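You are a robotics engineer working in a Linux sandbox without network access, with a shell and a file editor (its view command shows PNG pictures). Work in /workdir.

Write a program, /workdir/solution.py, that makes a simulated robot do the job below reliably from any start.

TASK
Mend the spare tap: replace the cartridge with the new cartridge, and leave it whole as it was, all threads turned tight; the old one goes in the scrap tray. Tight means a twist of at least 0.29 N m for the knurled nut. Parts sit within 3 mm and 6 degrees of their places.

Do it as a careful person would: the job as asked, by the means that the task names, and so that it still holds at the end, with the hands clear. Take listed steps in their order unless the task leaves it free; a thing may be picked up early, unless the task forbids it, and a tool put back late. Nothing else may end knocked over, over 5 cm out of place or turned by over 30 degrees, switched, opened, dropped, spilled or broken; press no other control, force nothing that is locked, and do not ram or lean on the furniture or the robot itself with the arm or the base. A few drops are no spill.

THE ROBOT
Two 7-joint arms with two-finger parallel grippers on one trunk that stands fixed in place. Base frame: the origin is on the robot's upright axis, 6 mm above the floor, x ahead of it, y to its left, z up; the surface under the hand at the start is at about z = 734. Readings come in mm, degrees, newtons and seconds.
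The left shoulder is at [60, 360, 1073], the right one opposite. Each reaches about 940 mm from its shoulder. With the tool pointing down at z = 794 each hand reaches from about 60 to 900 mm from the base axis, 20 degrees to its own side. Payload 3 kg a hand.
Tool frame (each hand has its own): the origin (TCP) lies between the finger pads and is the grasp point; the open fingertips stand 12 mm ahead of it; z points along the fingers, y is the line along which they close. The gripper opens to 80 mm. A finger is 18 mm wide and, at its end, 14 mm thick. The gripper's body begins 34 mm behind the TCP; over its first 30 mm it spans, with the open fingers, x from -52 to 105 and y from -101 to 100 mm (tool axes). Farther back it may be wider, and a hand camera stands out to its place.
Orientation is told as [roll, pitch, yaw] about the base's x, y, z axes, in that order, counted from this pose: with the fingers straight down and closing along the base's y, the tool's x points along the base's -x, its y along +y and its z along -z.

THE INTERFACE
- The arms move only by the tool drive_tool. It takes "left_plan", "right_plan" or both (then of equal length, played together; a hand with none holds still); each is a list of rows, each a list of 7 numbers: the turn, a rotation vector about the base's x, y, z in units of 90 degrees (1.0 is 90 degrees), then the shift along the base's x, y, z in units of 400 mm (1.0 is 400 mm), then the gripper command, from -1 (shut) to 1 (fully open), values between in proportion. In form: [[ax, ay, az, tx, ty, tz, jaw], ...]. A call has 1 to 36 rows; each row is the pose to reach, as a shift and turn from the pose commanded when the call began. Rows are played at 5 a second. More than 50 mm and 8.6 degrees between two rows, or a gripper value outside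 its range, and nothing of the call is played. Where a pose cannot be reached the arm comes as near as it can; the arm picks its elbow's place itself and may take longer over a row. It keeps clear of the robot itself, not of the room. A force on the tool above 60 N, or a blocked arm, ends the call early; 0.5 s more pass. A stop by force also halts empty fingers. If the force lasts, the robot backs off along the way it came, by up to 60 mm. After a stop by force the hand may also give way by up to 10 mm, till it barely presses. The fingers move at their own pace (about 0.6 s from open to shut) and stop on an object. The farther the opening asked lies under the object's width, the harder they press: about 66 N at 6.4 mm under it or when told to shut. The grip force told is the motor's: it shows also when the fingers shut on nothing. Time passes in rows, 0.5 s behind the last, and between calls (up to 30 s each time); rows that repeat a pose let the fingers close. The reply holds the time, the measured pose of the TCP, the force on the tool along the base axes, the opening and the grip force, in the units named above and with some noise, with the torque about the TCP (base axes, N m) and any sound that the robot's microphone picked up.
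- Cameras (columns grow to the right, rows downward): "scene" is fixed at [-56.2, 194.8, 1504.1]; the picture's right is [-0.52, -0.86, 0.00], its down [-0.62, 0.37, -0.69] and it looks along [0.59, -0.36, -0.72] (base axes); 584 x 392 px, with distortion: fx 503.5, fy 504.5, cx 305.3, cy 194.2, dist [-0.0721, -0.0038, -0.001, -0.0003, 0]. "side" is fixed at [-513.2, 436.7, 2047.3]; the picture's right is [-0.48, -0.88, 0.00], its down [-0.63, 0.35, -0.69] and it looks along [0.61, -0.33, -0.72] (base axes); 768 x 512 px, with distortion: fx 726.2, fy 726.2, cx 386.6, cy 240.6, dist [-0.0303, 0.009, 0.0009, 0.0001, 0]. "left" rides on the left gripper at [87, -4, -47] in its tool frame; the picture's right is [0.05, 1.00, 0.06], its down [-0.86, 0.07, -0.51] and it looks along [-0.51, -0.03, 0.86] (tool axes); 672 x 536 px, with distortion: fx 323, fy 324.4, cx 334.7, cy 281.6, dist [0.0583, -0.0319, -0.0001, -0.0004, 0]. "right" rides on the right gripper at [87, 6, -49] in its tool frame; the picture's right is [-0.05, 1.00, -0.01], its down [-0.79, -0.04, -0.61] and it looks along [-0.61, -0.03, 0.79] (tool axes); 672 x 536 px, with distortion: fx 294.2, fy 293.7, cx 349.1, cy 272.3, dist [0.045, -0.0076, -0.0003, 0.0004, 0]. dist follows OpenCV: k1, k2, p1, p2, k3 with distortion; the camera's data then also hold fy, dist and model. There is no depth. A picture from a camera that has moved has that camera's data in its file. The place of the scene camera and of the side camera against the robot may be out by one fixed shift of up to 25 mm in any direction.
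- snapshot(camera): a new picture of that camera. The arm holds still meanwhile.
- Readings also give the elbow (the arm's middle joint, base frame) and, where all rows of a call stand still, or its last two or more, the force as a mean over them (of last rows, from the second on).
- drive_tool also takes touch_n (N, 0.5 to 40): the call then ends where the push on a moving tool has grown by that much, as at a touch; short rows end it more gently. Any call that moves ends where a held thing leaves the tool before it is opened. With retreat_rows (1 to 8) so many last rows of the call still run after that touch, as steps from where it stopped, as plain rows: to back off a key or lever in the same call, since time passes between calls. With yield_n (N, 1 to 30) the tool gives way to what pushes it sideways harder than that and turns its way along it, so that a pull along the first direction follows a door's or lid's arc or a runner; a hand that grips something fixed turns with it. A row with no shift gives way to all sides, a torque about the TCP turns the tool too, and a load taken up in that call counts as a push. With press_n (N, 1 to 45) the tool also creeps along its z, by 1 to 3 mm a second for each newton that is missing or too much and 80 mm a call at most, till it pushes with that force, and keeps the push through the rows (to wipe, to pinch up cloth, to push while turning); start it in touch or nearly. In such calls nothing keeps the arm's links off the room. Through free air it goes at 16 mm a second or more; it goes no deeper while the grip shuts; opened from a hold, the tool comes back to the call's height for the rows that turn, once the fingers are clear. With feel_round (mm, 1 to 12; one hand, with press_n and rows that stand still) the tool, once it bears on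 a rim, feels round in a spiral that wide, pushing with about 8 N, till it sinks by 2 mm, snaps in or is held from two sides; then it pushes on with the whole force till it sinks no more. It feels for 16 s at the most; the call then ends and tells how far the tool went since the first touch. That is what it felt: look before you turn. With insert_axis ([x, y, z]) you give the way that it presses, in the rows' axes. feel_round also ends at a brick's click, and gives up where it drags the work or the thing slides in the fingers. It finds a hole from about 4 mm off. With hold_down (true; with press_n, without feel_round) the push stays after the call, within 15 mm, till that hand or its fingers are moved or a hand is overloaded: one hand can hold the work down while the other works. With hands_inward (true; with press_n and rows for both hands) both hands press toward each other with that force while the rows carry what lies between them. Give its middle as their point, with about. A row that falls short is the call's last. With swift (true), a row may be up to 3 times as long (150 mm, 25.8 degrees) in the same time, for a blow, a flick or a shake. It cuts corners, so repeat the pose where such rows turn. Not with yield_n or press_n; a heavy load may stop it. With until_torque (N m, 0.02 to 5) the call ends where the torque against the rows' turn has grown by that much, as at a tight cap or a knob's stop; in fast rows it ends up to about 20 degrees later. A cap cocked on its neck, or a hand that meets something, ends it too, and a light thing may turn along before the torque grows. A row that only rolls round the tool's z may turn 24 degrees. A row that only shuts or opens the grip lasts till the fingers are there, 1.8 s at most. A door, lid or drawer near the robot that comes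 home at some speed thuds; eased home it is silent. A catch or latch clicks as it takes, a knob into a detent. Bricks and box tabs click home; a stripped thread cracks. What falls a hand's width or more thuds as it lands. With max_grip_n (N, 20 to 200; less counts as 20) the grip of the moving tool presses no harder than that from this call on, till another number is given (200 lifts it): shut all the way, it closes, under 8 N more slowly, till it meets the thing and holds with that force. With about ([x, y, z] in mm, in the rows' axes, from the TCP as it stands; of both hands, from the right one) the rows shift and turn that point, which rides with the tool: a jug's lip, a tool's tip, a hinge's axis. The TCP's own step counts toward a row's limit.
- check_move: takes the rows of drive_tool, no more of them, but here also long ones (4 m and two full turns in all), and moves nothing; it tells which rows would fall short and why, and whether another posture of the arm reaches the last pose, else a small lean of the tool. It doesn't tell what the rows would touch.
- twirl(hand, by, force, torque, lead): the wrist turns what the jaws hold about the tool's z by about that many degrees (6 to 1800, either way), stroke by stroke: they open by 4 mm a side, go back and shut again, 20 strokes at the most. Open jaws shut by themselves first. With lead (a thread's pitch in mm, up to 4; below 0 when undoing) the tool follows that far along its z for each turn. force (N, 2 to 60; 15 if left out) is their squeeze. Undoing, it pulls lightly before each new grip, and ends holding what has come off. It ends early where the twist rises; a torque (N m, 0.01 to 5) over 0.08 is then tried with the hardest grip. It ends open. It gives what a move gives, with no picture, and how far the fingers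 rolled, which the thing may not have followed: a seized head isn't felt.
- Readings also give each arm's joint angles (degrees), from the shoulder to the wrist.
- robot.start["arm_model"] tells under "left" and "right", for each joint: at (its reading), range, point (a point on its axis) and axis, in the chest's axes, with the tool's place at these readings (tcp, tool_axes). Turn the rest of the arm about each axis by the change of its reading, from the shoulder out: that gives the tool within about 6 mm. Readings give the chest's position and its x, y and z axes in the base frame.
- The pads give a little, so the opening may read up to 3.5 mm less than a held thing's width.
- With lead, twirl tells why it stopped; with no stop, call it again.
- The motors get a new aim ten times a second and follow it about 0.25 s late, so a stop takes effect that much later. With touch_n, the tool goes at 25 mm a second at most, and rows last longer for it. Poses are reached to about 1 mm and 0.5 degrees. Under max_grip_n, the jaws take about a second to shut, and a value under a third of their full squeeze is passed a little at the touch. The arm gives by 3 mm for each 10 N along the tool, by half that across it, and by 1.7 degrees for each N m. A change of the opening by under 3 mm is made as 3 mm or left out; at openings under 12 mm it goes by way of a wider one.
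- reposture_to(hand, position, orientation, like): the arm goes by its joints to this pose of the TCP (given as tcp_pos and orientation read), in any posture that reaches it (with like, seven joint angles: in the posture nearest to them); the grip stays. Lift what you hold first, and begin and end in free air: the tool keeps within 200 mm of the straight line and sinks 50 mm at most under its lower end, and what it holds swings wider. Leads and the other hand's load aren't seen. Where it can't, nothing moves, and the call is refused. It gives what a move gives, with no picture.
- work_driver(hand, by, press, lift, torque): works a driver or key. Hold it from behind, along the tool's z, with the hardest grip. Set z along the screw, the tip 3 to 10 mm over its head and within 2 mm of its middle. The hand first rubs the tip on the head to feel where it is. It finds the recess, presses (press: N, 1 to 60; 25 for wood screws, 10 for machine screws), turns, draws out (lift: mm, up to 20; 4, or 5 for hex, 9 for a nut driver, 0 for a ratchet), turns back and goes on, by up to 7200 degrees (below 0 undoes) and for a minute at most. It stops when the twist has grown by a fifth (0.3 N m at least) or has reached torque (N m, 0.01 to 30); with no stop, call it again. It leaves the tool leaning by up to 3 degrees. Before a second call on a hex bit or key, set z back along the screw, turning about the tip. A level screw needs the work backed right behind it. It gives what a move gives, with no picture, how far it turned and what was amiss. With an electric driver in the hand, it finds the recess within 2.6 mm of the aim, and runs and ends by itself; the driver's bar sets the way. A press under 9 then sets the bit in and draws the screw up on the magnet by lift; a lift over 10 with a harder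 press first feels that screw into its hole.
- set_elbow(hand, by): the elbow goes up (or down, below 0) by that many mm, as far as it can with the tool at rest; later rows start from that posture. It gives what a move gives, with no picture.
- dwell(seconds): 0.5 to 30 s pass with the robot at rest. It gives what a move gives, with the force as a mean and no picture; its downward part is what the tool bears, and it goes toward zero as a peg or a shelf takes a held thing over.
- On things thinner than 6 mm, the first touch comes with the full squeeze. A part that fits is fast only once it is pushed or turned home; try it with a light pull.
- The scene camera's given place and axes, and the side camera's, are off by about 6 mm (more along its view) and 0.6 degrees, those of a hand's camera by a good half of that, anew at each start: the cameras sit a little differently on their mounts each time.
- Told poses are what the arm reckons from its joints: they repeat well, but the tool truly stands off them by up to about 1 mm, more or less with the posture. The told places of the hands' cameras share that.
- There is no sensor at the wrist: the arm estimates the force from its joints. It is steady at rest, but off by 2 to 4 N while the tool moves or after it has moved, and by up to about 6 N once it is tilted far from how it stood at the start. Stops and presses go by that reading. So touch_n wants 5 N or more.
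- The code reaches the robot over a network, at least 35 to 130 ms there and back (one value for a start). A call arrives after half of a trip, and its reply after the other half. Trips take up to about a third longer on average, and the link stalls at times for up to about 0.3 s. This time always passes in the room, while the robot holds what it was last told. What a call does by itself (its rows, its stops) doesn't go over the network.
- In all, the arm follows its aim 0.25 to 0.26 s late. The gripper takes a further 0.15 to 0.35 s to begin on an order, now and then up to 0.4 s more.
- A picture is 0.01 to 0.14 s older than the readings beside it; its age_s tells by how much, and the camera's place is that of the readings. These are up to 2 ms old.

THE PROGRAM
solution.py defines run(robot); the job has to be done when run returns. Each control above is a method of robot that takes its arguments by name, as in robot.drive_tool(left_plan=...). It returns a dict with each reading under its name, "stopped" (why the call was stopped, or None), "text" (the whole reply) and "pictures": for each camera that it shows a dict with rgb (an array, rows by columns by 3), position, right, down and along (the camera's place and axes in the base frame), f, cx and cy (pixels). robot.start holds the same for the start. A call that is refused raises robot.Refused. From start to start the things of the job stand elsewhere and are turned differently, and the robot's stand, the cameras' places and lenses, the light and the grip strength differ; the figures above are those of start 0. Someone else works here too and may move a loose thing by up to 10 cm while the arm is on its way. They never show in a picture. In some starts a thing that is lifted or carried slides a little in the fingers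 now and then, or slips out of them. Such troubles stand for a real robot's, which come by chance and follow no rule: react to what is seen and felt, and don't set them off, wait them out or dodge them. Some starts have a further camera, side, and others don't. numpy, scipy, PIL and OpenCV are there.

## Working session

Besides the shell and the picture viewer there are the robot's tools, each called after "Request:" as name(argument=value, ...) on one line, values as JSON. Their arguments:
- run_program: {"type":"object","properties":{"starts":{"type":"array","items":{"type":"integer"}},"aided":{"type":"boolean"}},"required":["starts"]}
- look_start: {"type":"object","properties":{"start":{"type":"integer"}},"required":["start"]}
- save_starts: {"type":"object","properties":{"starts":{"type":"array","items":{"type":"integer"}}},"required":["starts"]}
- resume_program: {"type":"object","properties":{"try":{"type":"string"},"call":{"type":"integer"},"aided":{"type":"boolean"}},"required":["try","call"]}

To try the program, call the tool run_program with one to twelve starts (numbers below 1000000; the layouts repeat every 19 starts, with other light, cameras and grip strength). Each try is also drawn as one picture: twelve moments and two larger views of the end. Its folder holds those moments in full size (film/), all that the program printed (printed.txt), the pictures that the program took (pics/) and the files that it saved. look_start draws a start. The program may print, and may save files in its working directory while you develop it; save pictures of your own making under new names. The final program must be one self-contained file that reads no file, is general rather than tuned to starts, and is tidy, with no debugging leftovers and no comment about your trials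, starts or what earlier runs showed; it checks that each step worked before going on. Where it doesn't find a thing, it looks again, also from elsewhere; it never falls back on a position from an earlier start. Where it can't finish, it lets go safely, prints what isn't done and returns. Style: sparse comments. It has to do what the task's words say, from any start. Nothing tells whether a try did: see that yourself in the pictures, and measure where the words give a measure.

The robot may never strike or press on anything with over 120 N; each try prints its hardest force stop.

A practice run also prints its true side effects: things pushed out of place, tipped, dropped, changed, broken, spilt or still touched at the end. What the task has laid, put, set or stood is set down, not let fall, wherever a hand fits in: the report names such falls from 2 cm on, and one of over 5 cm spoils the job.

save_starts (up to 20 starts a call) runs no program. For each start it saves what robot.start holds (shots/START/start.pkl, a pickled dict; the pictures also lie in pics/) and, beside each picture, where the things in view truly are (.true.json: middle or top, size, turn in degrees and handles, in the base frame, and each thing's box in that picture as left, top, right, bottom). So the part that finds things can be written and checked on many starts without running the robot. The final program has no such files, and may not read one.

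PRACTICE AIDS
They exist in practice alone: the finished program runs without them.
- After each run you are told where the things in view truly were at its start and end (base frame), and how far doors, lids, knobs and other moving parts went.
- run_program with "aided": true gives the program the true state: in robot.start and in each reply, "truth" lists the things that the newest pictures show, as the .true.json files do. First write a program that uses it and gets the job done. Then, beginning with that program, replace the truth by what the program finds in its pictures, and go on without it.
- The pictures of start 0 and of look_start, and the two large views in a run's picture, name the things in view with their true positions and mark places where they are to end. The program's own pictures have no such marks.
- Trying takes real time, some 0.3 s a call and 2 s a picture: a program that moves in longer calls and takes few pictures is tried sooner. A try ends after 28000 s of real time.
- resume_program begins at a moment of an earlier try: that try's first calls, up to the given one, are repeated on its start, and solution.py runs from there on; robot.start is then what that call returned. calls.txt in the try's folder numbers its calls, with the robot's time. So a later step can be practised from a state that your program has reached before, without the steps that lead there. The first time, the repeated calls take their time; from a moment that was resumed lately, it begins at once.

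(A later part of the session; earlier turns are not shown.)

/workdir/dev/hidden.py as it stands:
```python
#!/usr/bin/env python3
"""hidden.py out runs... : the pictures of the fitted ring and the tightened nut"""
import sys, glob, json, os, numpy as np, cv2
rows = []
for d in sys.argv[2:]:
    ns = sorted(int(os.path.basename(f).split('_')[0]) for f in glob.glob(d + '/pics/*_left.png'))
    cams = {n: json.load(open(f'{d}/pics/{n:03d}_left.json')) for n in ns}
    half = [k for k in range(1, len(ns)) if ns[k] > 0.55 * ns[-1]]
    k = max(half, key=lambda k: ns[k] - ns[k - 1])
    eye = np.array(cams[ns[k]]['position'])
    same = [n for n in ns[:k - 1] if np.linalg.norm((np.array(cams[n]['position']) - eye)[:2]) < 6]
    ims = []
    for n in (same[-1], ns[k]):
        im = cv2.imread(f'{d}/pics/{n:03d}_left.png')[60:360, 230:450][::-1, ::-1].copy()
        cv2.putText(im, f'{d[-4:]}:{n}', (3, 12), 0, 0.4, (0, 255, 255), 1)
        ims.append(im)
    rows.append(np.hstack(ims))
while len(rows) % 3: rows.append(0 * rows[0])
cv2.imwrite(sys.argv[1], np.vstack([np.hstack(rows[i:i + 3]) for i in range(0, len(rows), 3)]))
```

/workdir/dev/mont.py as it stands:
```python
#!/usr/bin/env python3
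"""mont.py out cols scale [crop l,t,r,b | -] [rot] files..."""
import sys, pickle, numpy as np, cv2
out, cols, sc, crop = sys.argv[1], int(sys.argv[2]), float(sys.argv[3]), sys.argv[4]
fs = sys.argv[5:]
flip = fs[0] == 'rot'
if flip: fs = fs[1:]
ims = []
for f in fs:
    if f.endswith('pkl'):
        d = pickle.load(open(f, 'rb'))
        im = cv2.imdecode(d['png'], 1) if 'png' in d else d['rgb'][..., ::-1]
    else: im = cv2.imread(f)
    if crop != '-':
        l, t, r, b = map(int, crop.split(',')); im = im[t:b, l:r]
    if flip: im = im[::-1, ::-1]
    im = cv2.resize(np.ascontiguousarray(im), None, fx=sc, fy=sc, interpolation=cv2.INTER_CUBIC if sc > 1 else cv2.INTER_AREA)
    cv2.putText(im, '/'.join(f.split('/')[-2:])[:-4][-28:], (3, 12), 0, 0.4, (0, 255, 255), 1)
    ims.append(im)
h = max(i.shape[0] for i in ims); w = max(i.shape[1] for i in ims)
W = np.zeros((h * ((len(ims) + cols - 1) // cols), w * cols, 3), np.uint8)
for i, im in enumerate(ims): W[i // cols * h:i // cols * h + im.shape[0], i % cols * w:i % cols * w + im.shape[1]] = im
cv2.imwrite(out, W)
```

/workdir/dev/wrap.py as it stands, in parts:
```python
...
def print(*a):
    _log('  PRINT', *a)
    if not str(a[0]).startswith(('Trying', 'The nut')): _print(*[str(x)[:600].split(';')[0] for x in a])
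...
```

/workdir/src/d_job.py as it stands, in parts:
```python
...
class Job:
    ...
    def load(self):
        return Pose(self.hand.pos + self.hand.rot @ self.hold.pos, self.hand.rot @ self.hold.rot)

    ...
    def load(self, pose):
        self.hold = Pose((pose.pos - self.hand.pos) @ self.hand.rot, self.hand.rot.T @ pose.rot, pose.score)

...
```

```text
truly, parts that move: cream gift box right lid wing turns from 90 (shut) to 0 (open) degrees: 0 at the start, 0 to 0 on the way, 0 at the end; cream gift box right back ear turns from 90 (shut) to 0 (open) degrees: 0 at the start, 0 to 0 on the way, 0 at the end; cream gift box tuck flap turns from 90 (shut) to 0 (open) degrees: -0 at the start, -0 to -0 on the way, -0 at the end; cream gift box lid turns from 90 (shut) to 0 (open) degrees: -0 at the start, -0 to -0 on the way, -0 at the end; cream gift box right inner wall turns from 90 (shut) to 0 (open) degrees: 0 at the start, 0 to 0 on the way, 0 at the end; cream gift box right wall top turns from 90 (shut) to 0 (open) degrees: 0 at the start, 0 to 0 on the way, 0 at the end; cream gift box right outer wall turns from 90 (shut) to 0 (open) degrees: -0 at the start, -0 to -0 on the way, -0 at the end; cream gift box back wall turns from 90 (shut) to 0 (open) degrees: -0 at the start, -0 to -0 on the way, -0 at the end
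The nut is tightened with 0.87 N m.
The tap is mended.

start 2057: the program ran to its end; ended at 737 s after 377 calls; force stops 0; side effects: none; picture: runs/055_start2057/film.png
truly, at the start (base frame, mm): new cartridge middle [503.0, 185.0, 772.0], turned -9.0 degrees; cover dome middle [419.0, 48.0, 836.0], turned -85.0 degrees; mixer handle middle [387.0, 45.0, 877.0], turned -85.0 degrees; scrap top [475.0, -96.0, 738.0], turned -99.0 degrees; pink soap bottle middle [580.0, -252.0, 783.0], turned -90.0 degrees; palm brush middle [409.0, -285.0, 766.0], turned -68.0 degrees; cream gift box right lid wing middle [474.0, 480.0, 735.0], turned to 0.0 degrees (shut 90.0, open 0.0); cream gift box right back ear middle [389.0, 462.0, 735.0], turned to 0.0 degrees (shut 90.0, open 0.0); cream gift box right inner wall middle [310.0, 385.0, 735.0], turned to 0.0 degrees (shut 90.0, open 0.0); spare tap leaflet middle [679.0, 128.0, 866.0], turned -82.0 degrees; scrap tray middle [475.0, -96.0, 746.0], turned -99.0 degrees; pink pump head middle [481.0, -321.0, 744.0], turned -57.0 degrees; cream gift box right wall top middle [308.0, 417.0, 735.0], turned to 0.0 degrees (shut 90.0, open 0.0); green soap bottle middle [635.0, -364.0, 783.0], turned -92.0 degrees; cream gift box right outer wall middle [305.0, 449.0, 735.0], turned to -0.0 degrees (shut 90.0, open 0.0); cream gift box lid middle [466.0, 583.0, 735.0], turned to -0.0 degrees (shut 90.0, open 0.0)
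truly, at the end (base frame, mm): new cartridge middle [418.0, 48.0, 838.0], turned -85.0 degrees; cover dome middle [419.0, 48.0, 836.0], turned -85.0 degrees; mixer handle middle [387.0, 45.0, 877.0], turned -85.0 degrees; cartridge middle [472.0, -94.0, 776.0], turned -91.0 degrees; scrap top [475.0, -97.0, 738.0], turned -99.0 degrees; cream gift box middle [297.0, 571.0, 735.0], turned -86.0 degrees; cream gift box back wall middle [383.0, 577.0, 735.0], turned to -0.0 degrees (shut 90.0, open 0.0); cream gift box right outer wall middle [305.0, 449.0, 735.0], turned to -0.0 degrees (shut 90.0, open 0.0); cream gift box right back ear middle [389.0, 462.0, 735.0], turned to 0.0 degrees (shut 90.0, open 0.0); drip grid middle [421.0, -478.0, 745.0], turned -87.0 degrees; cream gift box front wall middle [212.0, 565.0, 735.0], turned to 0.0 degrees (shut 90.0, open 0.0); cream gift box right wall top middle [308.0, 417.0, 735.0], turned to 0.0 degrees (shut 90.0, open 0.0); cream gift box right front ear middle [221.0, 451.0, 735.0], turned to -0.0 degrees (shut 90.0, open 0.0); cream gift box lid middle [466.0, 583.0, 735.0], turned to -0.0 degrees (shut 90.0, open 0.0); cream gift box right inner wall middle [310.0, 385.0, 735.0], turned to 0.0 degrees (shut 90.0, open 0.0); cream gift box right lid wing middle [474.0, 480.0, 735.0], turned to 0.0 degrees (shut 90.0, open 0.0)
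truly, parts that move: cream gift box right lid wing turns from 90 (shut) to 0 (open) degrees: 0 at the start, 0 to 0 on the way, 0 at the end; cream gift box right back ear turns from 90 (shut) to 0 (open) degrees: 0 at the start, 0 to 0 on the way, 0 at the end; cream gift box right inner wall turns from 90 (shut) to 0 (open) degrees: 0 at the start, 0 to 0 on the way, 0 at the end; cream gift box right wall top turns from 90 (shut) to 0 (open) degrees: 0 at the start, 0 to 0 on the way, 0 at the end; cream gift box right outer wall turns from 90 (shut) to 0 (open) degrees: -0 at the start, -0 to -0 on the way, -0 at the end; cream gift box lid turns from 90 (shut) to 0 (open) degrees: -0 at the start, -0 to -0 on the way, -0 at the end; cream gift box right front ear turns from 90 (shut) to 0 (open) degrees: -0 at the start, -0 to -0 on the way, -0 at the end; cream gift box back wall turns from 90 (shut) to 0 (open) degrees: -0 at the start, -0 to -0 on the way, -0 at the end
The nut is tightened with 1.13 N m.
The tap is mended.
```

```bash
cd /workdir && python3 dev/hidden.py my/x.png runs/055_*; ls runs/055_start2055/pics | grep left.png | sed 's/_left.png//' | tr '\n' ' '; echo; awk '$1>=170 {printf "%s:%.1f%s ", $1, $2-p, substr($4,1,1)} {p=$2}' runs/055_start2046/calls.txt
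```

```text
000 003 006 008 010 013 015 018 020 023 025 028 039 042 044 047 051 059 065 069 075 079 084 089 091 093 096 098 100 103 107 109 111 113 115 118 120 123 125 127 130 132 134 137 139 141 150 154 159 165 171 174 180 225 231 234 239 246 252 255 261 267 271 273 277 280 281 283 286 288 290 293 302 303 308 312 316 334 336 339 342 350 357 361 365 371 375 377 381 388 440 443 445 452 478 482 486 495 501 506 509 513 515 518 522 530 555 558 560 569 594 596 597 
170:1.3d 171:1.4d 172:1.6d 173:0.1s 174:1.6d 175:1.2d 176:0.1s 177:0.3s 178:5.6d 179:0.1s 180:5.1d 181:1.8d 182:0.1s 183:3.2d 184:0.1s 185:3.8d 186:0.1s 187:1.0d 188:1.0d 189:1.0d 190:2.6d 191:2.2d 192:1.2d 193:1.2d 194:4.0d 195:0.1s 196:0.5s 197:1.2d 198:1.0d 199:1.0d 200:0.8d 201:3.3d 202:1.0d 203:1.0d 204:1.0d 205:1.0d 206:1.0d 207:1.0d 208:0.8d 209:1.9d 210:1.7d 211:1.0d 212:0.0s 213:1.1d 214:0.1s 215:0.8d 216:2.0d 217:0.1s 218:5.7d 219:0.1s 220:1.1d 221:2.4d 222:3.2d 223:1.2d 224:1.6d 225:2.2d 226:0.1s 227:1.6d 228:1.0d 229:1.0d 230:0.8d 231:4.0d 232:1.6d 233:1.6d 234:1.0d 235:0.0s 236:0.9d 237:4.8d 238:0.1s 239:5.1d 240:0.1s 241:1.0d 242:1.0d 243:2.4d 244:2.2d 245:1.2d 246:2.4d 247:5.5d 248:1.2d 249:0.1s 250:1.7d 251:1.0d 252:1.0d 253:0.8d 254:5.0d 255:0.8d 256:4.8d 257:2.6d 258:0.8d 259:1.7d 260:4.8d 261:2.6d 262:2.0d 263:4.8d 264:2.4d 265:0.8d 266:1.6d 267:4.8d 268:2.6d 269:2.0d 270:5.2d 271:2.5d 272:0.8d 273:1.6d 274:4.8d 275:2.6d 276:2.0d 277:4.8d 278:3.1d 279:1.2d 280:1.2d 281:1.2d 282:2.0d 283:1.5d 284:1.1d 285:0.9d 286:2.1r 287:4.8d 288:1.8d 289:1.6d 290:0.1s 291:0.9d 292:1.3d 293:0.1s 294:4.9d 295:0.1s 296:1.0d 297:1.0d 298:2.4d 299:2.2d 300:1.2d 301:1.8d 302:2.0d 303:0.1s 304:1.7d 305:0.8d 306:5.4d 307:1.6d 308:1.6d 309:1.6d 310:1.6d 311:2.0d 312:1.0d 313:1.0d 314:1.0d 315:1.0d 316:1.0d 317:1.0d 318:1.0d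 319:1.0d 320:1.1d 321:0.8d 322:1.6d 323:1.4d 324:1.0d 325:0.0s 326:1.0d 327:2.4d 328:0.1s 329:5.9d 330:0.0s 331:1.1d 332:1.0d 333:1.0d 334:2.4d 335:2.0d 336:1.2d 337:1.8d 338:2.5d 339:0.0s 340:2.4d 341:1.0d 342:1.0d 343:0.8d 344:2.4d 345:1.6d 346:1.6d 347:1.5d 348:1.0d 349:1.6d 350:2.2d 351:1.0d 352:1.0d 353:1.0d 354:1.0d 355:1.0d 356:0.8d 357:1.6d 358:1.3d 359:1.0d 360:0.1s 361:3.3d 362:0.1s 363:0.3s 364:5.3d 365:1.0d 366:2.3r 367:4.4d 
```

View /workdir/my/x.png

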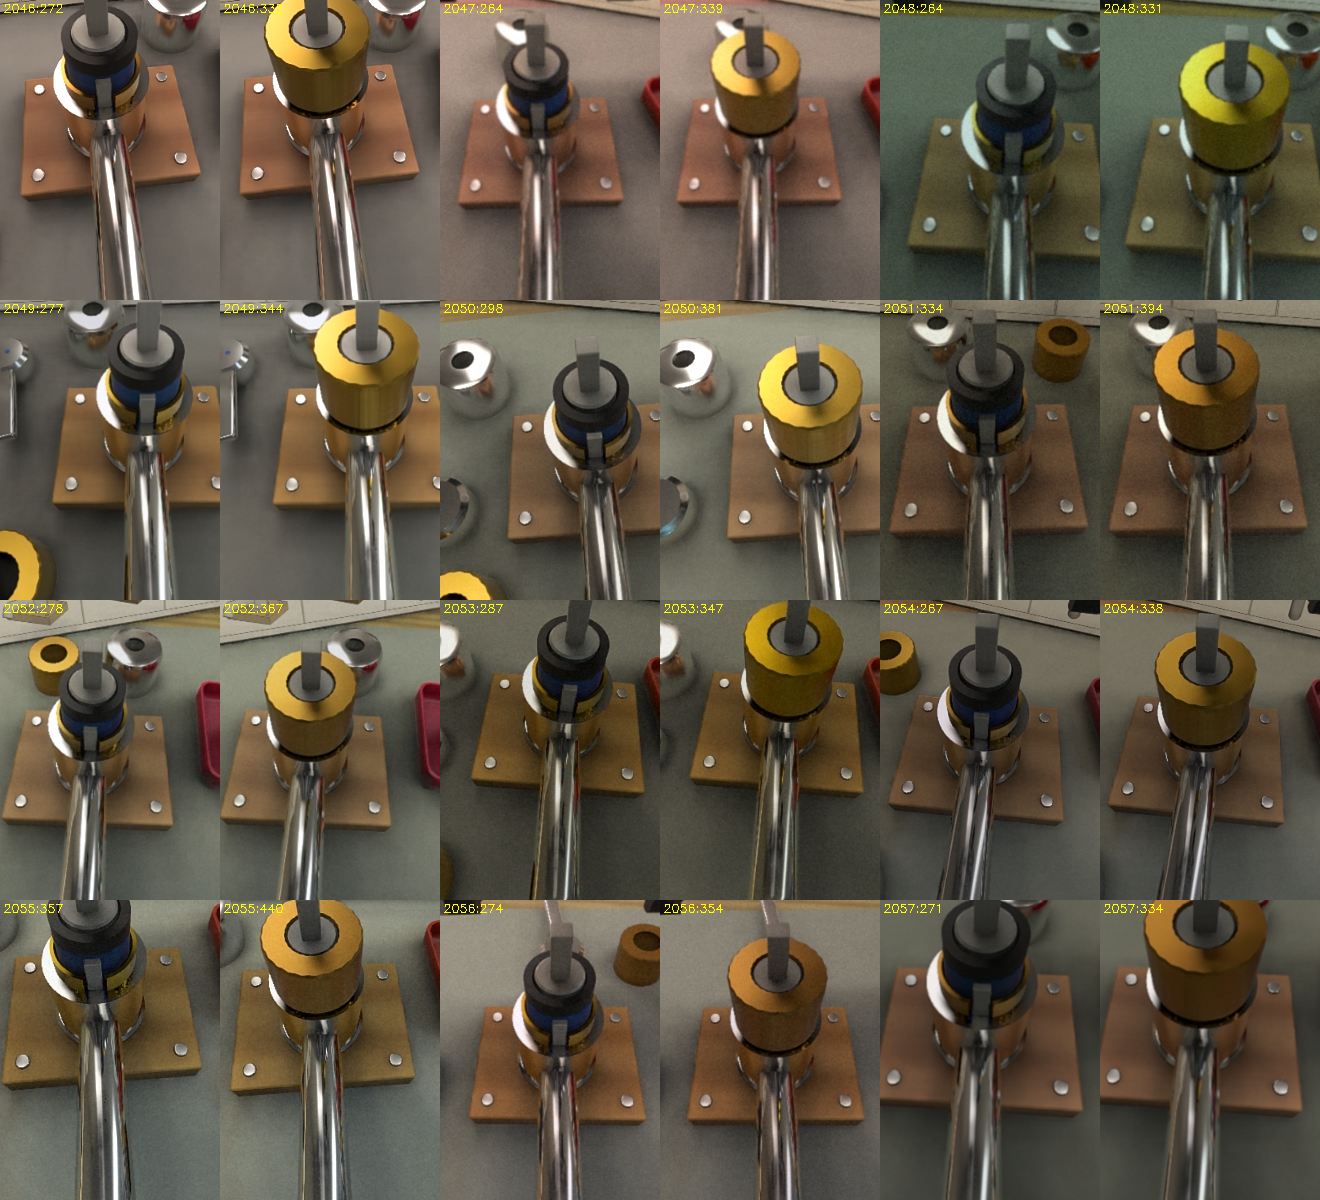

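View /workdir/runs/055_start2055/film.png

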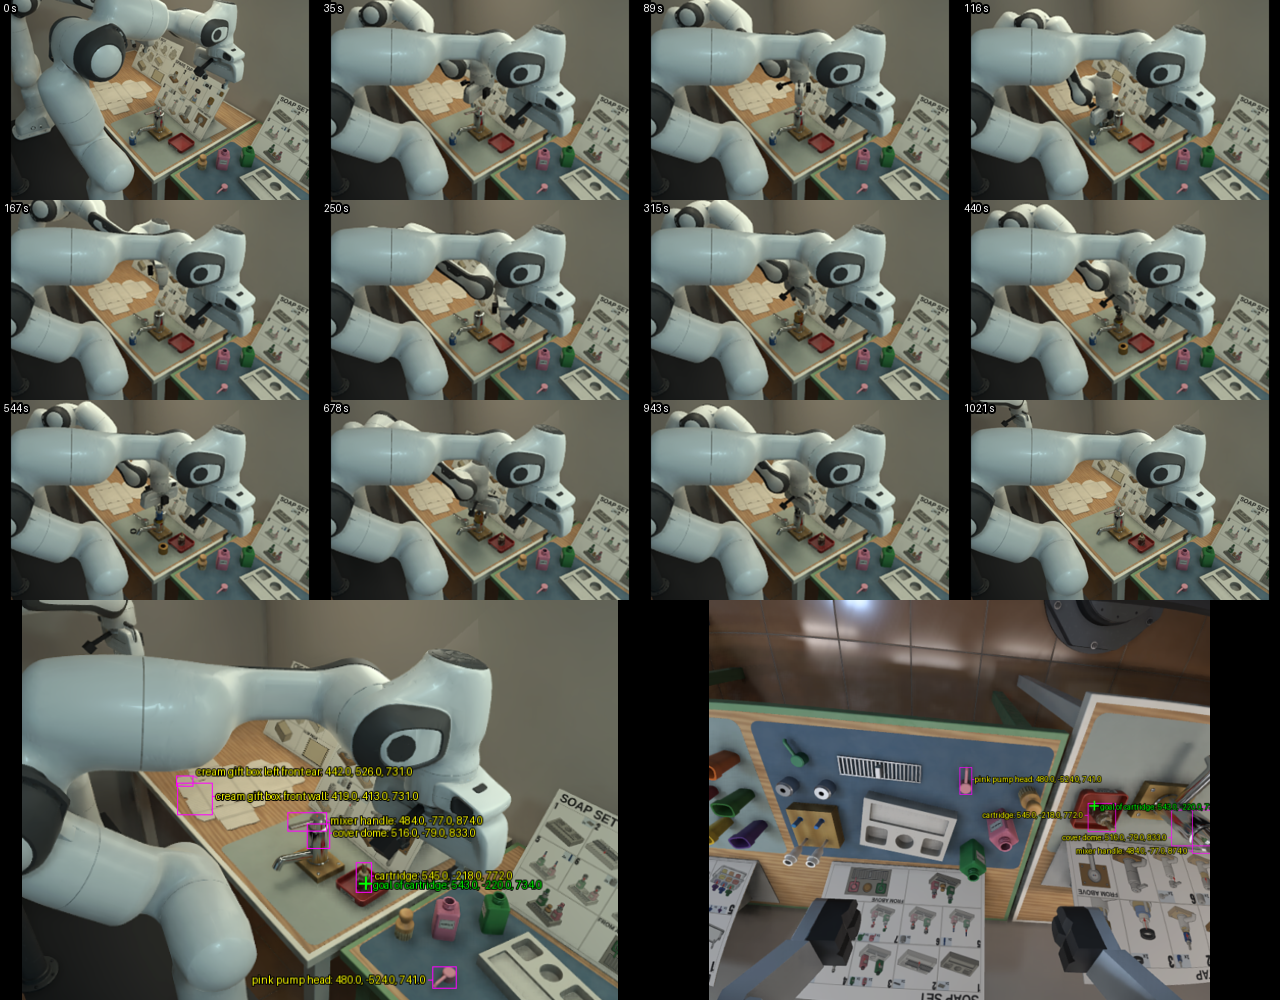

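```bash
cd /workdir/runs/055_start2055/pics && python3 /workdir/dev/mont.py /workdir/my/x.png 4 0.5 - 051_left.png 059_left.png 065_left.png 069_left.png 075_left.png 079_left.png 084_left.png 150_left.png 478_left.png 482_left.png 486_left.png 495_left.png; cat 075_left.json; cd /workdir; python3 - <<'E'
import json,glob,numpy as np
# how far over the tool's axis the picture's top edge lies, per start
import sys
for d in sorted(glob.glob('runs/055_*')+glob.glob('runs/044_*')):
    c=json.load(open(d+'/pics/000_left.json'))
    al=np.array(c['along']); 
    tilt=np.degrees(np.arccos(-al[2])); half=np.degrees(np.arctan(c['cy']/c['f']))
    print(d[-4:],round(tilt,1),round(half,1),round(tilt+half,1),end=' | ')
E
```

```text
{"position": [423.5, -80.7, 950.0], "right": [0.1279, 0.9915, -0.0244], "down": [0.8555, -0.0979, 0.5085], "along": [0.5018, -0.0858, -0.8607], "f": 332.8, "cx": 321.5, "cy": 284.1, "fy": 332.8, "dist": [0.0536, -0.0145, 0.0005, -0.002, 0], "model": "radial", "age_s": 0.045}2034 35.9 40.8 76.7 | 2035 37.7 37.5 75.2 | 2036 36.5 42.7 79.3 | 2037 37.1 38.2 75.3 | 2038 36.4 41.6 78.1 | 2039 31.0 44.0 75.0 | 2040 36.3 42.6 78.9 | 2041 31.3 43.2 74.5 | 2042 36.3 37.2 73.5 | 2043 34.0 41.0 75.0 | 2044 38.6 40.9 79.5 | 2045 35.6 37.3 72.9 | 2046 30.3 42.1 72.4 | 2047 35.0 43.9 78.9 | 2048 39.0 40.1 79.1 | 2049 34.4 42.6 77.0 | 2050 32.6 37.7 70.2 | 2051 37.9 41.9 79.7 | 2052 36.1 42.5 78.6 | 2053 31.1 42.1 73.1 | 2054 34.2 43.2 77.4 | 2055 30.6 40.5 71.1 | 2056 33.6 41.7 75.2 | 2057 30.4 38.1 68.5 | 
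```

View /workdir/my/x.png

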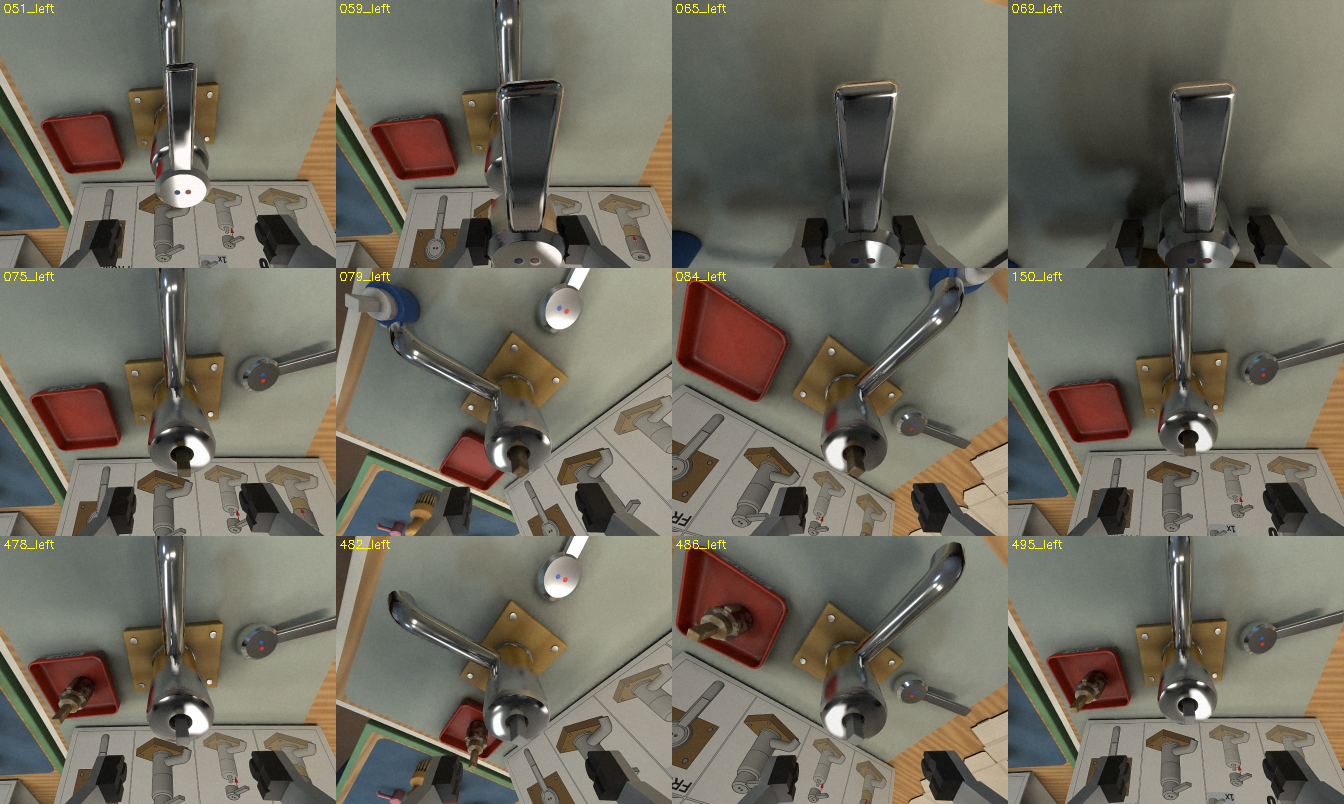

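```bash
cd /workdir && cmp solution.py dev/old/final4.py && echo same && sed -n 1,330p src/a_vision.py
```

```text
same
"""Strips a mixer tap, swaps its cartridge and builds it up again.

Lengths are in mm, angles in degrees. Sizes are nominal and multiplied by the scale seen on the tap.
A yaw is the way a hand faces; a part has the yaw of a hand whose camera is on its lever or rib side.
"""
from contextlib import suppress
from dataclasses import dataclass
from functools import cached_property, partial, reduce
from itertools import chain, combinations, product

import cv2
import numpy as np
from scipy.optimize import least_squares, minimize
from scipy.spatial import cKDTree
from scipy.spatial.transform import Rotation

X, Y, Z = np.eye(3)


def unit(v):
    return v / np.maximum(np.linalg.norm(v, axis=-1, keepdims=True), 1e-9)


def wrap(angle, span=360.0):
    return (angle + span / 2) % span - span / 2


def heading(yaw):
    a = np.radians(yaw)
    return np.stack([np.cos(a), np.sin(a), 0 * a], -1)


def bearing(v):
    return np.degrees(np.arctan2(v[1], v[0]))


def angle_of(cosine):
    return np.degrees(np.arccos(np.clip(cosine, -1, 1)))


def turned(yaw, pitch=0.0, roll=0.0):
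    return Rotation.from_euler('ZYX', [yaw, pitch, roll], degrees=True).as_matrix()


def angles(rot):
    yaw, *lean = Rotation.from_matrix(rot).as_euler('ZYX', degrees=True)
    return yaw, tuple(lean)


def at(xy, z):
    return np.array([xy[0], xy[1], z], float)


def apart(a, b):
    return np.linalg.norm(np.asarray(a)[..., :2] - np.asarray(b)[..., :2], axis=-1)


def spread(half, step):
    n = int(half / step)
    return step * np.arange(-n, n + 1)


def lattice(xs, ys, zs=(0.0,)):
    return np.stack(np.meshgrid(xs, ys, zs, indexing='ij'), -1).reshape(-1, 3).astype(float)


def hoop(radius, height):
    return radius * heading(np.arange(0, 360, 22.5)) + height * Z


def string(a, b):
    return np.linspace(a, b, 2 + int(np.linalg.norm(np.subtract(b, a)) / 8))


@dataclass
class Pose:
    pos: np.ndarray
    rot: np.ndarray
    score: float = 0.0

    @property
    def yaw(self):
        return bearing(self.rot[:, 1]) - 90

    @property
    def tilt(self):
        return angle_of(self.rot[2, 2])

    def place(self, points):
        return self.pos + points @ self.rot.T

    def swung(self, point, turn):
        spin = cv2.Rodrigues(np.radians(turn))[0]
        return Pose(point + spin @ (self.pos - point), spin @ self.rot)


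def finest(poses):
    return max(poses, key=lambda pose: pose.score)


class View:
    """A picture of a hand camera. mount is the shared correction of that camera's place and axes.

    ignored holds the points of known things whose edges don't count; stride thins out the outlines tried on it.
    """

    def __init__(self, picture, mount, ignored=(), stride=1):
        self.ignored, self.stride = ignored, stride
        self.picture, self.rgb, self.mount = picture, np.ascontiguousarray(picture['rgb'], np.uint8), mount
        self.told_eye = np.array(picture['position'], float)
        self.told_axes = np.column_stack([picture['right'], picture['down'], picture['along']])
        self.f = picture['f']
        self.lens = np.array([[self.f, 0, picture['cx']], [0, picture.get('fy', self.f), picture['cy']], [0, 0, 1]])
        self.dist = np.array(picture.get('dist', np.zeros(5)), float)

    @property
    def eye(self):
        return self.told_eye + self.told_axes @ self.mount[:3]

    @property
    def axes(self):
        return self.told_axes @ cv2.Rodrigues(np.radians(self.mount[3:]))[0]

    def project(self, points):
        local = ((points - self.eye) @ self.axes).astype(np.float32)
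        depth = np.maximum(local[..., 2], 1)
        x, y = local[..., 0] / depth, local[..., 1] / depth
        k1, k2, p1, p2 = self.dist[:4].tolist()
        r2 = np.minimum(x * x + y * y, 2.5)
        gain = 1 + r2 * (k1 + k2 * r2) + 2 * (p1 * y + p2 * x)
        (fx, _, cx), (_, fy, cy) = self.lens[:2].tolist()
        return np.stack([(x * gain + p2 * r2) * fx + cx, (y * gain + p1 * r2) * fy + cy], -1)

    def slopes(self, points, ways):
        return unit(self.project(points + 0.5 * ways) - self.project(points))

    def rays(self, pixels):
        flat = cv2.undistortPoints(np.asarray(pixels, float).reshape(-1, 1, 2), self.lens, self.dist)[:, 0]
        return unit(np.column_stack([flat, np.ones(len(flat))])) @ self.axes.T

    def read(self, image, points):
        """Values of an image at rows by columns of points in the room; nan outside the picture."""
        return cv2.remap(image, self.project(points), None, cv2.INTER_LINEAR, borderValue=(np.nan,) * 4)

    def cover(self, image, things, value):
        for points in things:
            ahead = points[unit(points - self.eye) @ self.axes[:, 2] > 0.5]
            if len(ahead):
                cv2.fillConvexPoly(image, cv2.convexHull(self.project(ahead).astype(np.int32)), value)
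        return image

    @cached_property
    def coarse(self):
        halved = {key: self.picture[key] / 2 for key in ('f', 'fy', 'cx', 'cy') if key in self.picture}
        return View(dict(self.picture, rgb=cv2.pyrDown(self.rgb), **halved), self.mount, self.ignored, 3)

    @cached_property
    def smooth(self):
        return cv2.GaussianBlur(self.rgb.astype(np.float32), (0, 0), 0.7)

    @cached_property
    def tone(self):
        """Logarithms of brightness, of red over green and of blue over green."""
        r, g, b = cv2.split(np.log(cv2.GaussianBlur(self.smooth, (0, 0), 0.8) + 4))
        return cv2.merge([(r + g + b) / 3, r - g, b - g])

    @cached_property
    def edges(self):
        """Doubled-angle gradient, of length near 1 on the crest of any clear edge."""
        gx, gy = cv2.Scharr(self.smooth, -1, 1, 0), cv2.Scharr(self.smooth, -1, 0, 1)
        energy = (gx * gx + gy * gy).sum(2)
        crest = cv2.dilate(energy, np.ones((5, 5))) + 5 * float(np.percentile(energy, 35)) + 1
        doubled = cv2.merge([(gx * gx - gy * gy).sum(2) / crest, (2 * gx * gy).sum(2) / crest])
        return self.cover(doubled, self.ignored, 0)

    @cached_property
    def features(self):
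        grey = cv2.cvtColor(self.rgb, cv2.COLOR_RGB2GRAY)
        grey = cv2.convertScaleAbs(grey, alpha=200 / max(np.percentile(grey, 95), 1))
        spots, marks = cv2.SIFT_create(3000, contrastThreshold=0.012).detectAndCompute(grey, None)
        return np.array([spot.pt for spot in spots]) - 0.25, marks


class Shape:
    """The edges of a thing standing on its origin, each with the normals of the faces that show it."""

    def __init__(self, gap=1.5):
        self.gap, self.points, self.walls = gap, np.zeros((0, 4, 3)), []

    def add(self, *columns):
        self.points = np.vstack([self.points, np.stack(np.broadcast_arrays(*columns), 1)])
        return self

    def rim(self, radius, height, face, wall=True, side=0.0):
        angles = np.linspace(0, 360, max(18, int(6.3 * radius / self.gap)), endpoint=False)
        out = heading(angles)
        return self.add(radius * out + height * Z + side * Y, heading(angles + 90), face * Z, wall * out)

    def wall(self, radius, low, high):
        self.walls += [(radius, h) for h in np.arange(low + 1, high - 0.5, self.gap)]
        return self

    def line(self, a, b, face, other):
        a, b = np.array(a, float), np.array(b, float)
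        return self.add(np.linspace(a, b, 3 + int(np.linalg.norm(b - a) / self.gap))[1:-1], unit(b - a), face, other)

    def slab(self, half_x, half_y, height, face=1):
        for out, along in ((half_x * X, half_y * Y), (half_y * Y, half_x * X)):
            for middle in (height * Z + out, height * Z - out):
                self.line(middle - along, middle + along, face * Z, face * Z)
        return self

    def post(self, half, low, high):
        for x, y in ((1, 1), (1, -1), (-1, 1), (-1, -1)):
            self.line((x * half, y * half, low), (x * half, y * half, high), x * X, y * Y)
        return self.slab(half, half, high)

    def outline(self, eye):
        facing = np.einsum('nkj,nj->nk', self.points[:, 2:], unit(eye - self.points[:, 0]))
        shown = self.points[facing.max(1) > 0.08]
        radius, height = np.reshape(self.walls, (-1, 2)).T
        swing = angle_of(radius / max(np.hypot(*eye[:2]), 1e-6))
        limbs = [(radius[:, None] * heading(bearing(eye) + way * swing) + height[:, None] * Z)[swing > 20]
                 for way in (1, -1)]
        return np.vstack([shown[:, 0], *limbs]), np.vstack([shown[:, 1], np.tile(Z, (2 * len(limbs[0]), 1))])


def agreement(shape, scale, views, pos, rot, shifts=np.zeros((1, 3)), not_along=None):
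    """How well the pictures' edges follow the shape at each shift from a pose; about 0.6 for a match."""
    total, count = 0.0, 0
    for view in views:
        points, along = (column[::view.stride] for column in shape.outline((view.eye - pos) @ rot / scale))
        points = pos + scale * points @ rot.T
        slopes = view.slopes(points, along @ rot.T)
        if not_along is not None:
            across = abs((slopes * view.slopes(points, not_along)).sum(1)) < 0.9
            points, slopes = points[across], slopes[across]
        u, v = slopes.T
        normals = np.column_stack([v * v - u * u, -2 * u * v]).ravel()
        if len(points):
            found = view.read(view.edges, points + shifts[:, None])
            total = total + np.nan_to_num(found).reshape(len(shifts), -1) @ normals
            count += len(points)
    return total / max(count, 1) + np.zeros(len(shifts))


def curved_agreement(shape, scale, views, pose):
    """The agreement that a straight edge, as of the tray or the plate, can't account for."""
    return min(agreement(shape, scale, views, pose.pos, pose.rot, not_along=heading(way))[0] for way in spread(90, 20))


def refine(shape, scale, views, pose, ways=(X, Y), spins=()):
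    """The best pose nearby, free to shift along ways and to turn about spins."""
    def moved(x):
        turn = np.radians(3 * x[len(ways):] @ np.reshape(spins, (-1, 3)))
        return pose.pos + x[:len(ways)] @ np.array(ways), cv2.Rodrigues(turn)[0] @ pose.rot

    n = len(ways) + len(spins)
    best = minimize(lambda x: -agreement(shape, scale, views, *moved(x))[0], np.zeros(n), method='Nelder-Mead',
                    options=dict(initial_simplex=0.6 * np.eye(n + 1, n, -1), xatol=0.03, fatol=1e-3))
    return Pose(*moved(best.x), -best.fun)


def search(shape, scale, views, starts, reach, rise=0.0, spins=(), keep=4):
    """The best pose within reach (sideways) and rise (upright) of any of the starting poses."""
    found = []
    for start in starts:
        step = 1.3 * np.mean([np.linalg.norm(start.pos - view.eye) / view.f for view in views])
        tile = min(reach, 48.0)
        shifts = lattice(spread(tile, step), spread(tile, step), spread(rise, step))
        tiles = spread(reach + tile - 1, 2 * tile) if reach > tile else [0.0]
        for middle in start.pos + lattice(tiles, tiles):
            for some in np.array_split(shifts, 1 + len(shifts) // 4000):
                scores = agreement(shape, scale, views, middle, start.rot, some)
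                found.append(Pose(middle + some[scores.argmax()], start.rot, scores.max()))
    found.sort(key=lambda pose: -pose.score)
    ways = [X, Y] * bool(reach) + [Z] * bool(rise)
    return finest(refine(shape, scale, views, pose, ways, spins) for pose in found[:keep])


def all_round(pose, step, half=180):
    return [Pose(pose.pos, turned(yaw) @ pose.rot) for yaw in spread(half, step)]


def point_cloud(views):
    """Points of textured surfaces, triangulated between all pairs of pictures."""
    cloud = [np.zeros((0, 3))]
    for a, b in combinations([view for view in views if len(view.features[0]) > 1], 2):
        matches = cv2.BFMatcher().knnMatch(a.features[1], b.features[1], k=2)
        pairs = np.array([(m.queryIdx, m.trainIdx) for m, n in matches if m.distance < 0.85 * n.distance])
        if not len(pairs):
            continue
        pa, pb = a.features[0][pairs[:, 0]], b.features[0][pairs[:, 1]]
        ra, rb, base = a.rays(pa), b.rays(pb), b.eye - a.eye
        cross = np.cross(ra, rb)
        sine2 = np.maximum((cross ** 2).sum(1), 1e-9)
        da, db = ((np.cross(base, ray) * cross).sum(1) / sine2 for ray in (rb, ra))
        meet = abs(cross @ base) / np.sqrt(sine2) < 0.004 * np.hypot(da, db)
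        good = meet & (sine2 > 0.01) & (np.minimum(da, db) > 100) & (np.maximum(da, db) < 900) & (apart(pa, pb) > 3)
        cloud.append((a.eye + ra * da[:, None])[good])
    return np.vstack(cloud)


def cap_shape():
    return Shape().rim(16.85, 26, 1).rim(2.1, 26.1, 1, False, 3.96).rim(2.1, 26.1, 1, False, -3.96)


def hub_shape():
    return cap_shape().rim(20.7, 22, 1).wall(20.7, 0, 22).rim(20.7, 0, -1, False).slab(5, 5, 0, -1)


def handle_shape():
    shape = hub_shape()
    for side, (half, root, face) in product((1, -1), ((6.5, 23.7, Z), (7.75, 22.4, Z), (7.75, 19.5, -Z))):
        shape.line((-24, side * half, root), (-82, side * half, root + 8.45), face, unit(face + 0.5 * side * Y))
    return shape.line((-85.5, -6, 31.5), (-85.5, 6, 31.5), Z, -Z)


def barrel_shape():
    shape = Shape().rim(17.2, 0.5, -1).wall(17.2, 0, 37.5).rim(17.1, 38, 1)
    return shape.rim(11.9, 39, 0).wall(11.8, 39, 49).rim(11.7, 49.3, 1)


def cartridge_shape():
    shape = barrel_shape().post(4.25, 50, 77)
    for y in (3.45, -3.45):
        shape.line((-19.9, y, 13.5), (-19.9, y, 35), -X, -X)
    return shape.line((-19.9, -3.4, 13.5), (-19.9, 3.4, 13.5), -X, -X)
```

```bash
cd /workdir && cat dev/t/lib2.py | head -60; cat dev/hidden.py
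```

```text
import sys, glob, pickle, re, time
exec(''.join(open(f).read() for f in sorted(glob.glob('/workdir/src/[a-z]_*.py'))))
_s = open('/workdir/dev/t/lib.py').read(); exec(_s[_s.index('def load'):])
def bench_of(run):
    d = pickle.load(open(run + '/state.pk', 'rb'))
    b = Bench(Pose(**d['tap']), d['scale']); b.tray = Pose(**d['tray']); b.places[NEW] = Pose(**d['new'])
    b.neutral, b.mat, b.room, b.cloud, b.mount = d['neutral'], d['mat'], d['room'], d['cloud'], d['mount']
    return b
class FakeRobot:
    start = {f'{s}_{k}': v for s in ('left', 'right') for k, v in dict(tcp_pos=[500, 0, 900], orientation=[0, 0, 0], opening=80).items()}
PARTS = dict(handle=HANDLE, dome=DOME, nut=NUT, ring=RING, old=OLD, new=NEW)
def pic(run, n, mount, side='left'):
    import json
    d = json.load(open(f'{run}/pics/{n:03d}_{side}.json')); d['rgb'] = cv2.imread(f'{run}/pics/{n:03d}_{side}.png')[..., ::-1]
    return View(d, mount)
def tcp_of(v):
    return v.told_eye
#!/usr/bin/env python3
"""hidden.py out runs... : the pictures of the fitted ring and the tightened nut"""
import sys, glob, json, os, numpy as np, cv2
rows = []
for d in sys.argv[2:]:
    ns = sorted(int(os.path.basename(f).split('_')[0]) for f in glob.glob(d + '/pics/*_left.png'))
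    cams = {n: json.load(open(f'{d}/pics/{n:03d}_left.json')) for n in ns}
    half = [k for k in range(1, len(ns)) if ns[k] > 0.55 * ns[-1]]
    k = max(half, key=lambda k: ns[k] - ns[k - 1])
    eye = np.array(cams[ns[k]]['position'])
    same = [n for n in ns[:k - 1] if np.linalg.norm((np.array(cams[n]['position']) - eye)[:2]) < 6]
    ims = []
    for n in (same[-1], ns[k]):
        im = cv2.imread(f'{d}/pics/{n:03d}_left.png')[60:360, 230:450][::-1, ::-1].copy()
        cv2.putText(im, f'{d[-4:]}:{n}', (3, 12), 0, 0.4, (0, 255, 255), 1)
        ims.append(im)
    rows.append(np.hstack(ims))
while len(rows) % 3: rows.append(0 * rows[0])
cv2.imwrite(sys.argv[1], np.vstack([np.hstack(rows[i:i + 3]) for i in range(0, len(rows), 3)]))
```

```bash
cd /workdir && cmp solution.py dev/old/final4.py && echo same && sed -n 330,470p src/a_vision.py
```

```text
same

def cup_shape(hole, height, brim, brim_height, radius, bore):
    shape = Shape().rim(hole, height, 1, False).rim(brim, brim_height, 1).wall(radius, 0, 0.92 * brim_height)
    return shape.rim(radius, 0, -1).rim(bore, 0, -1, False)


@dataclass(eq=False)
class Part:
    name: str
    seat: float  # height of its foot over the table when it is fitted
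    height: float
    radius: float
    width: float  # between the jaws
    grip: float  # height of the grasp over its foot
    shape: Shape
    core: Shape = None  # the nearly round piece of a part that goes on one way only
    squeeze: float = 200.0
    push: float = 7.0

    @property
    def middle(self):
        return min(self.height / 2, 24) * Z

    @property
    def girths(self):
        """Heights over its foot at which it can be grasped, with its width there."""
        if self in CARTRIDGES:
            return [(20, 34.4), (30, 34.4), (self.grip, self.width)]
        return [(height, self.width) for height in np.linspace(5, max(self.grip, 7.5), 3)]

    @property
    def safe_tilt(self):
        """A tilt from which it surely falls back onto its foot."""
        return 0.6 * bearing((self.middle[2], self.radius))

    @cached_property
    def bulk(self):
        """Points that span the surface."""
        if self in CARTRIDGES:
            return np.vstack([hoop(17.5, 0), hoop(17.5, 19), hoop(17.5, 38), hoop(12, 50), hoop(6, 64), hoop(6, 77)])
        hoops = [hoop(self.radius, share * self.height) for share in (0, 0.45, 0.9)]
        return np.vstack(hoops + [hoop(0.8 * self.radius, self.height)] + [LEVER] * (self is HANDLE))

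    @property
    def stances(self):
        """The pitch and roll of each way that it can rest on a table."""
        if self is HANDLE:
            return [(0, 0), (-24, 0), (3.6, 180), (-10, 90), (-10, -90)]
        return [(0, 0), (90, 0)] + [(0, 180)] * (self in (DOME, NUT))

    @property
    def leans(self):
        """The same for the ways that it can lean on the plate or the tray."""
        if self is HANDLE:
            return [*product((-23, 4, 14), (90, -90)), *product((-10, 16, 28), [180]), *product((-36, -12, 20), [0])]
        return [(tilt, 0) for tilt in ((66, 74, 82) if self in CARTRIDGES else (20, 35, 50, 70))]


HANDLE = Part('handle', 128.5, 26, 20.7, 40.25, 18, handle_shape(), cap_shape(), push=10)
DOME = Part('dome', 79.6, 48, 26.5, 52.2, 37, cup_shape(8.75, 48, 24.75, 45.9, 26.5, 24.7), push=10)
NUT = Part('nut', 82.4, 36.3, 23.5, 47, 29, cup_shape(12.4, 36.3, 22.5, 36.2, 23.5, 21), push=8)
RING = Part('ring', 106, 8.7, 17.3, 33.6, 6, cup_shape(13.1, 8.7, 17.3, 8.7, 17.3, 13.1), squeeze=30)
OLD = Part('old cartridge', 67.5, 77, 17.2, 9, 66, cartridge_shape(), barrel_shape(), push=22)
NEW = Part('new cartridge', 67.5, 77, 17.2, 9, 66, cartridge_shape(), barrel_shape(), push=22)
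CARTRIDGES = (OLD, NEW)
LEVER = np.vstack([string((-24, y, z), (-85, 0.7 * y, z + 8.6)) for y in (-8, 8) for z in (17, 23.7)])
SPOUT = np.vstack([point + hoop(10.5, 0)[::2] @ turned(0, 90)
                   for point in (*string((-28, 0, 45), (-112, 0, 67)), (-121, 0, 66), (-130, 0, 60))])
TOP_HOLES = {DOME: Shape().rim(8.75, DOME.height, 1), NUT: Shape().rim(12.4, NUT.height, 1)}
HUB = hub_shape()
PLATE = Shape(4.0).slab(44.3, 59, 19.1)
TRAY = Shape(3.0).slab(47.5, 47.5, 23.5)
PLATE_TOP, NECK_TOP, STEM_TOP, HUB_TOP = 19.1, 92.0, 144.5, 154.5
TRAY_FLOOR, TRAY_TOP = 3.5, 24.0
PITCH, TIGHT = 1.5, 0.29


class Chart:
    """The tones that some pictures show on a level square, as maps of the same grid."""
    CELL = 3.0

    def __init__(self, views, middle, half, images=None):
        cells = spread(half, self.CELL)
        self.points = (middle + lattice(cells, cells)).reshape(len(cells), len(cells), 3)
        images = images or [view.tone for view in views]
        self.tones = np.ma.masked_invalid([view.read(image, self.points) for view, image in zip(views, images)])

    def tint(self, weights, neutral):
        return np.ma.median((self.tones - neutral).dot(np.array(weights, float)), 0).filled(0).astype(np.float32)

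    def blobs(self, tint, radius, count):
        """The middles of the patches of about that radius that stand out most from their surroundings."""
        inner, outer = (cv2.GaussianBlur(tint, (0, 0), k * radius / self.CELL) for k in (0.6, 1.2))
        strength = inner - outer
        peaks = (strength == cv2.dilate(strength, np.ones((9, 9)))) & (strength > 0.01)
        return self.points[peaks][np.argsort(-strength[peaks])[:count]]


def table_height(cloud):
    levels = cloud[(cloud[:, 2] > 640) & (cloud[:, 2] < 840), 2]
    if len(levels) < 20:
        return None
    busiest = levels[(abs(levels - levels[:, None]) < 3).sum(1).argmax()]
    return np.median(levels[abs(levels - busiest) < 5])


def likely_handles(views, middle):
    """Poses that the handle may have over a wooden plate, the likeliest first."""
    chart = Chart(views, middle + PLATE_TOP * Z, 480)
    warmth = chart.tint((0, 1, -1), np.ma.median(chart.tones.reshape(-1, 3), 0))
    starts = [Pose(at(spot, middle[2] + HANDLE.seat), np.eye(3)) for spot in chart.blobs(warmth.clip(-0.1, 0.5), 55, 8)]
    return sorted((search(HANDLE.core, 1, views, [start], 40, 18) for start in starts), key=lambda pose: -pose.score)


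def mat_round(views, tap, scale):
    """The mat's tone, its bare points, and how far each lies from anything that isn't mat."""
    chart = Chart(views, tap.pos, 320)
    beyond = (abs((chart.points - tap.pos) @ tap.rot)[..., :2] / scale - (45, 59)).max(-1)
    border = (beyond > 15) & (beyond < 70)
    usual = np.ma.median(chart.tones[:, border], 1)
    off = chart.tones - usual[:, None, None]
    alike = (off[..., 0] > -0.5) & (off[..., 0] < 0.25) & (np.ma.hypot(off[..., 1], off[..., 2]) < 0.09)
    bare = (alike.mean(0).filled(0) > 0.45).astype(np.uint8)
    bare = cv2.morphologyEx(cv2.medianBlur(bare, 3), cv2.MORPH_OPEN, np.ones((7, 7)))
    labels = cv2.connectedComponents(bare)[1]
    bare &= np.isin(labels, labels[border & (beyond < 40)])
    room = chart.CELL * cv2.distanceTransform(bare, cv2.DIST_L2, 5)
    return np.ma.median(usual, 0).filled(0), chart.points[::3, ::3].reshape(-1, 3), room[::3, ::3].ravel()


def see_tray(views, middle, neutral):
    """The likeliest pose of the red scrap tray."""
    chart = Chart(views, middle + TRAY_TOP / 2 * Z, 450)
    red = cv2.morphologyEx(chart.tint((0, 1, 0), neutral), cv2.MORPH_CLOSE, np.ones((15, 15)))
    poses = [Pose(middle, np.eye(3))]
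    for spot in chart.blobs(np.clip(red - 0.35, 0, 0.5), 50, 4):
        starts = all_round(Pose(at(spot, middle[2]), np.eye(3)), 3, 45)
        pose = finest(search(TRAY, scale, views, starts, 26, spins=[Z], keep=2) for scale in 1 + spread(0.05, 0.025))
        inside = abs((chart.points - pose.pos) @ pose.rot)[..., :2].max(-1) < 42
        if (red[inside] > 0.43).mean() > 0.4:
            poses.append(pose)
```

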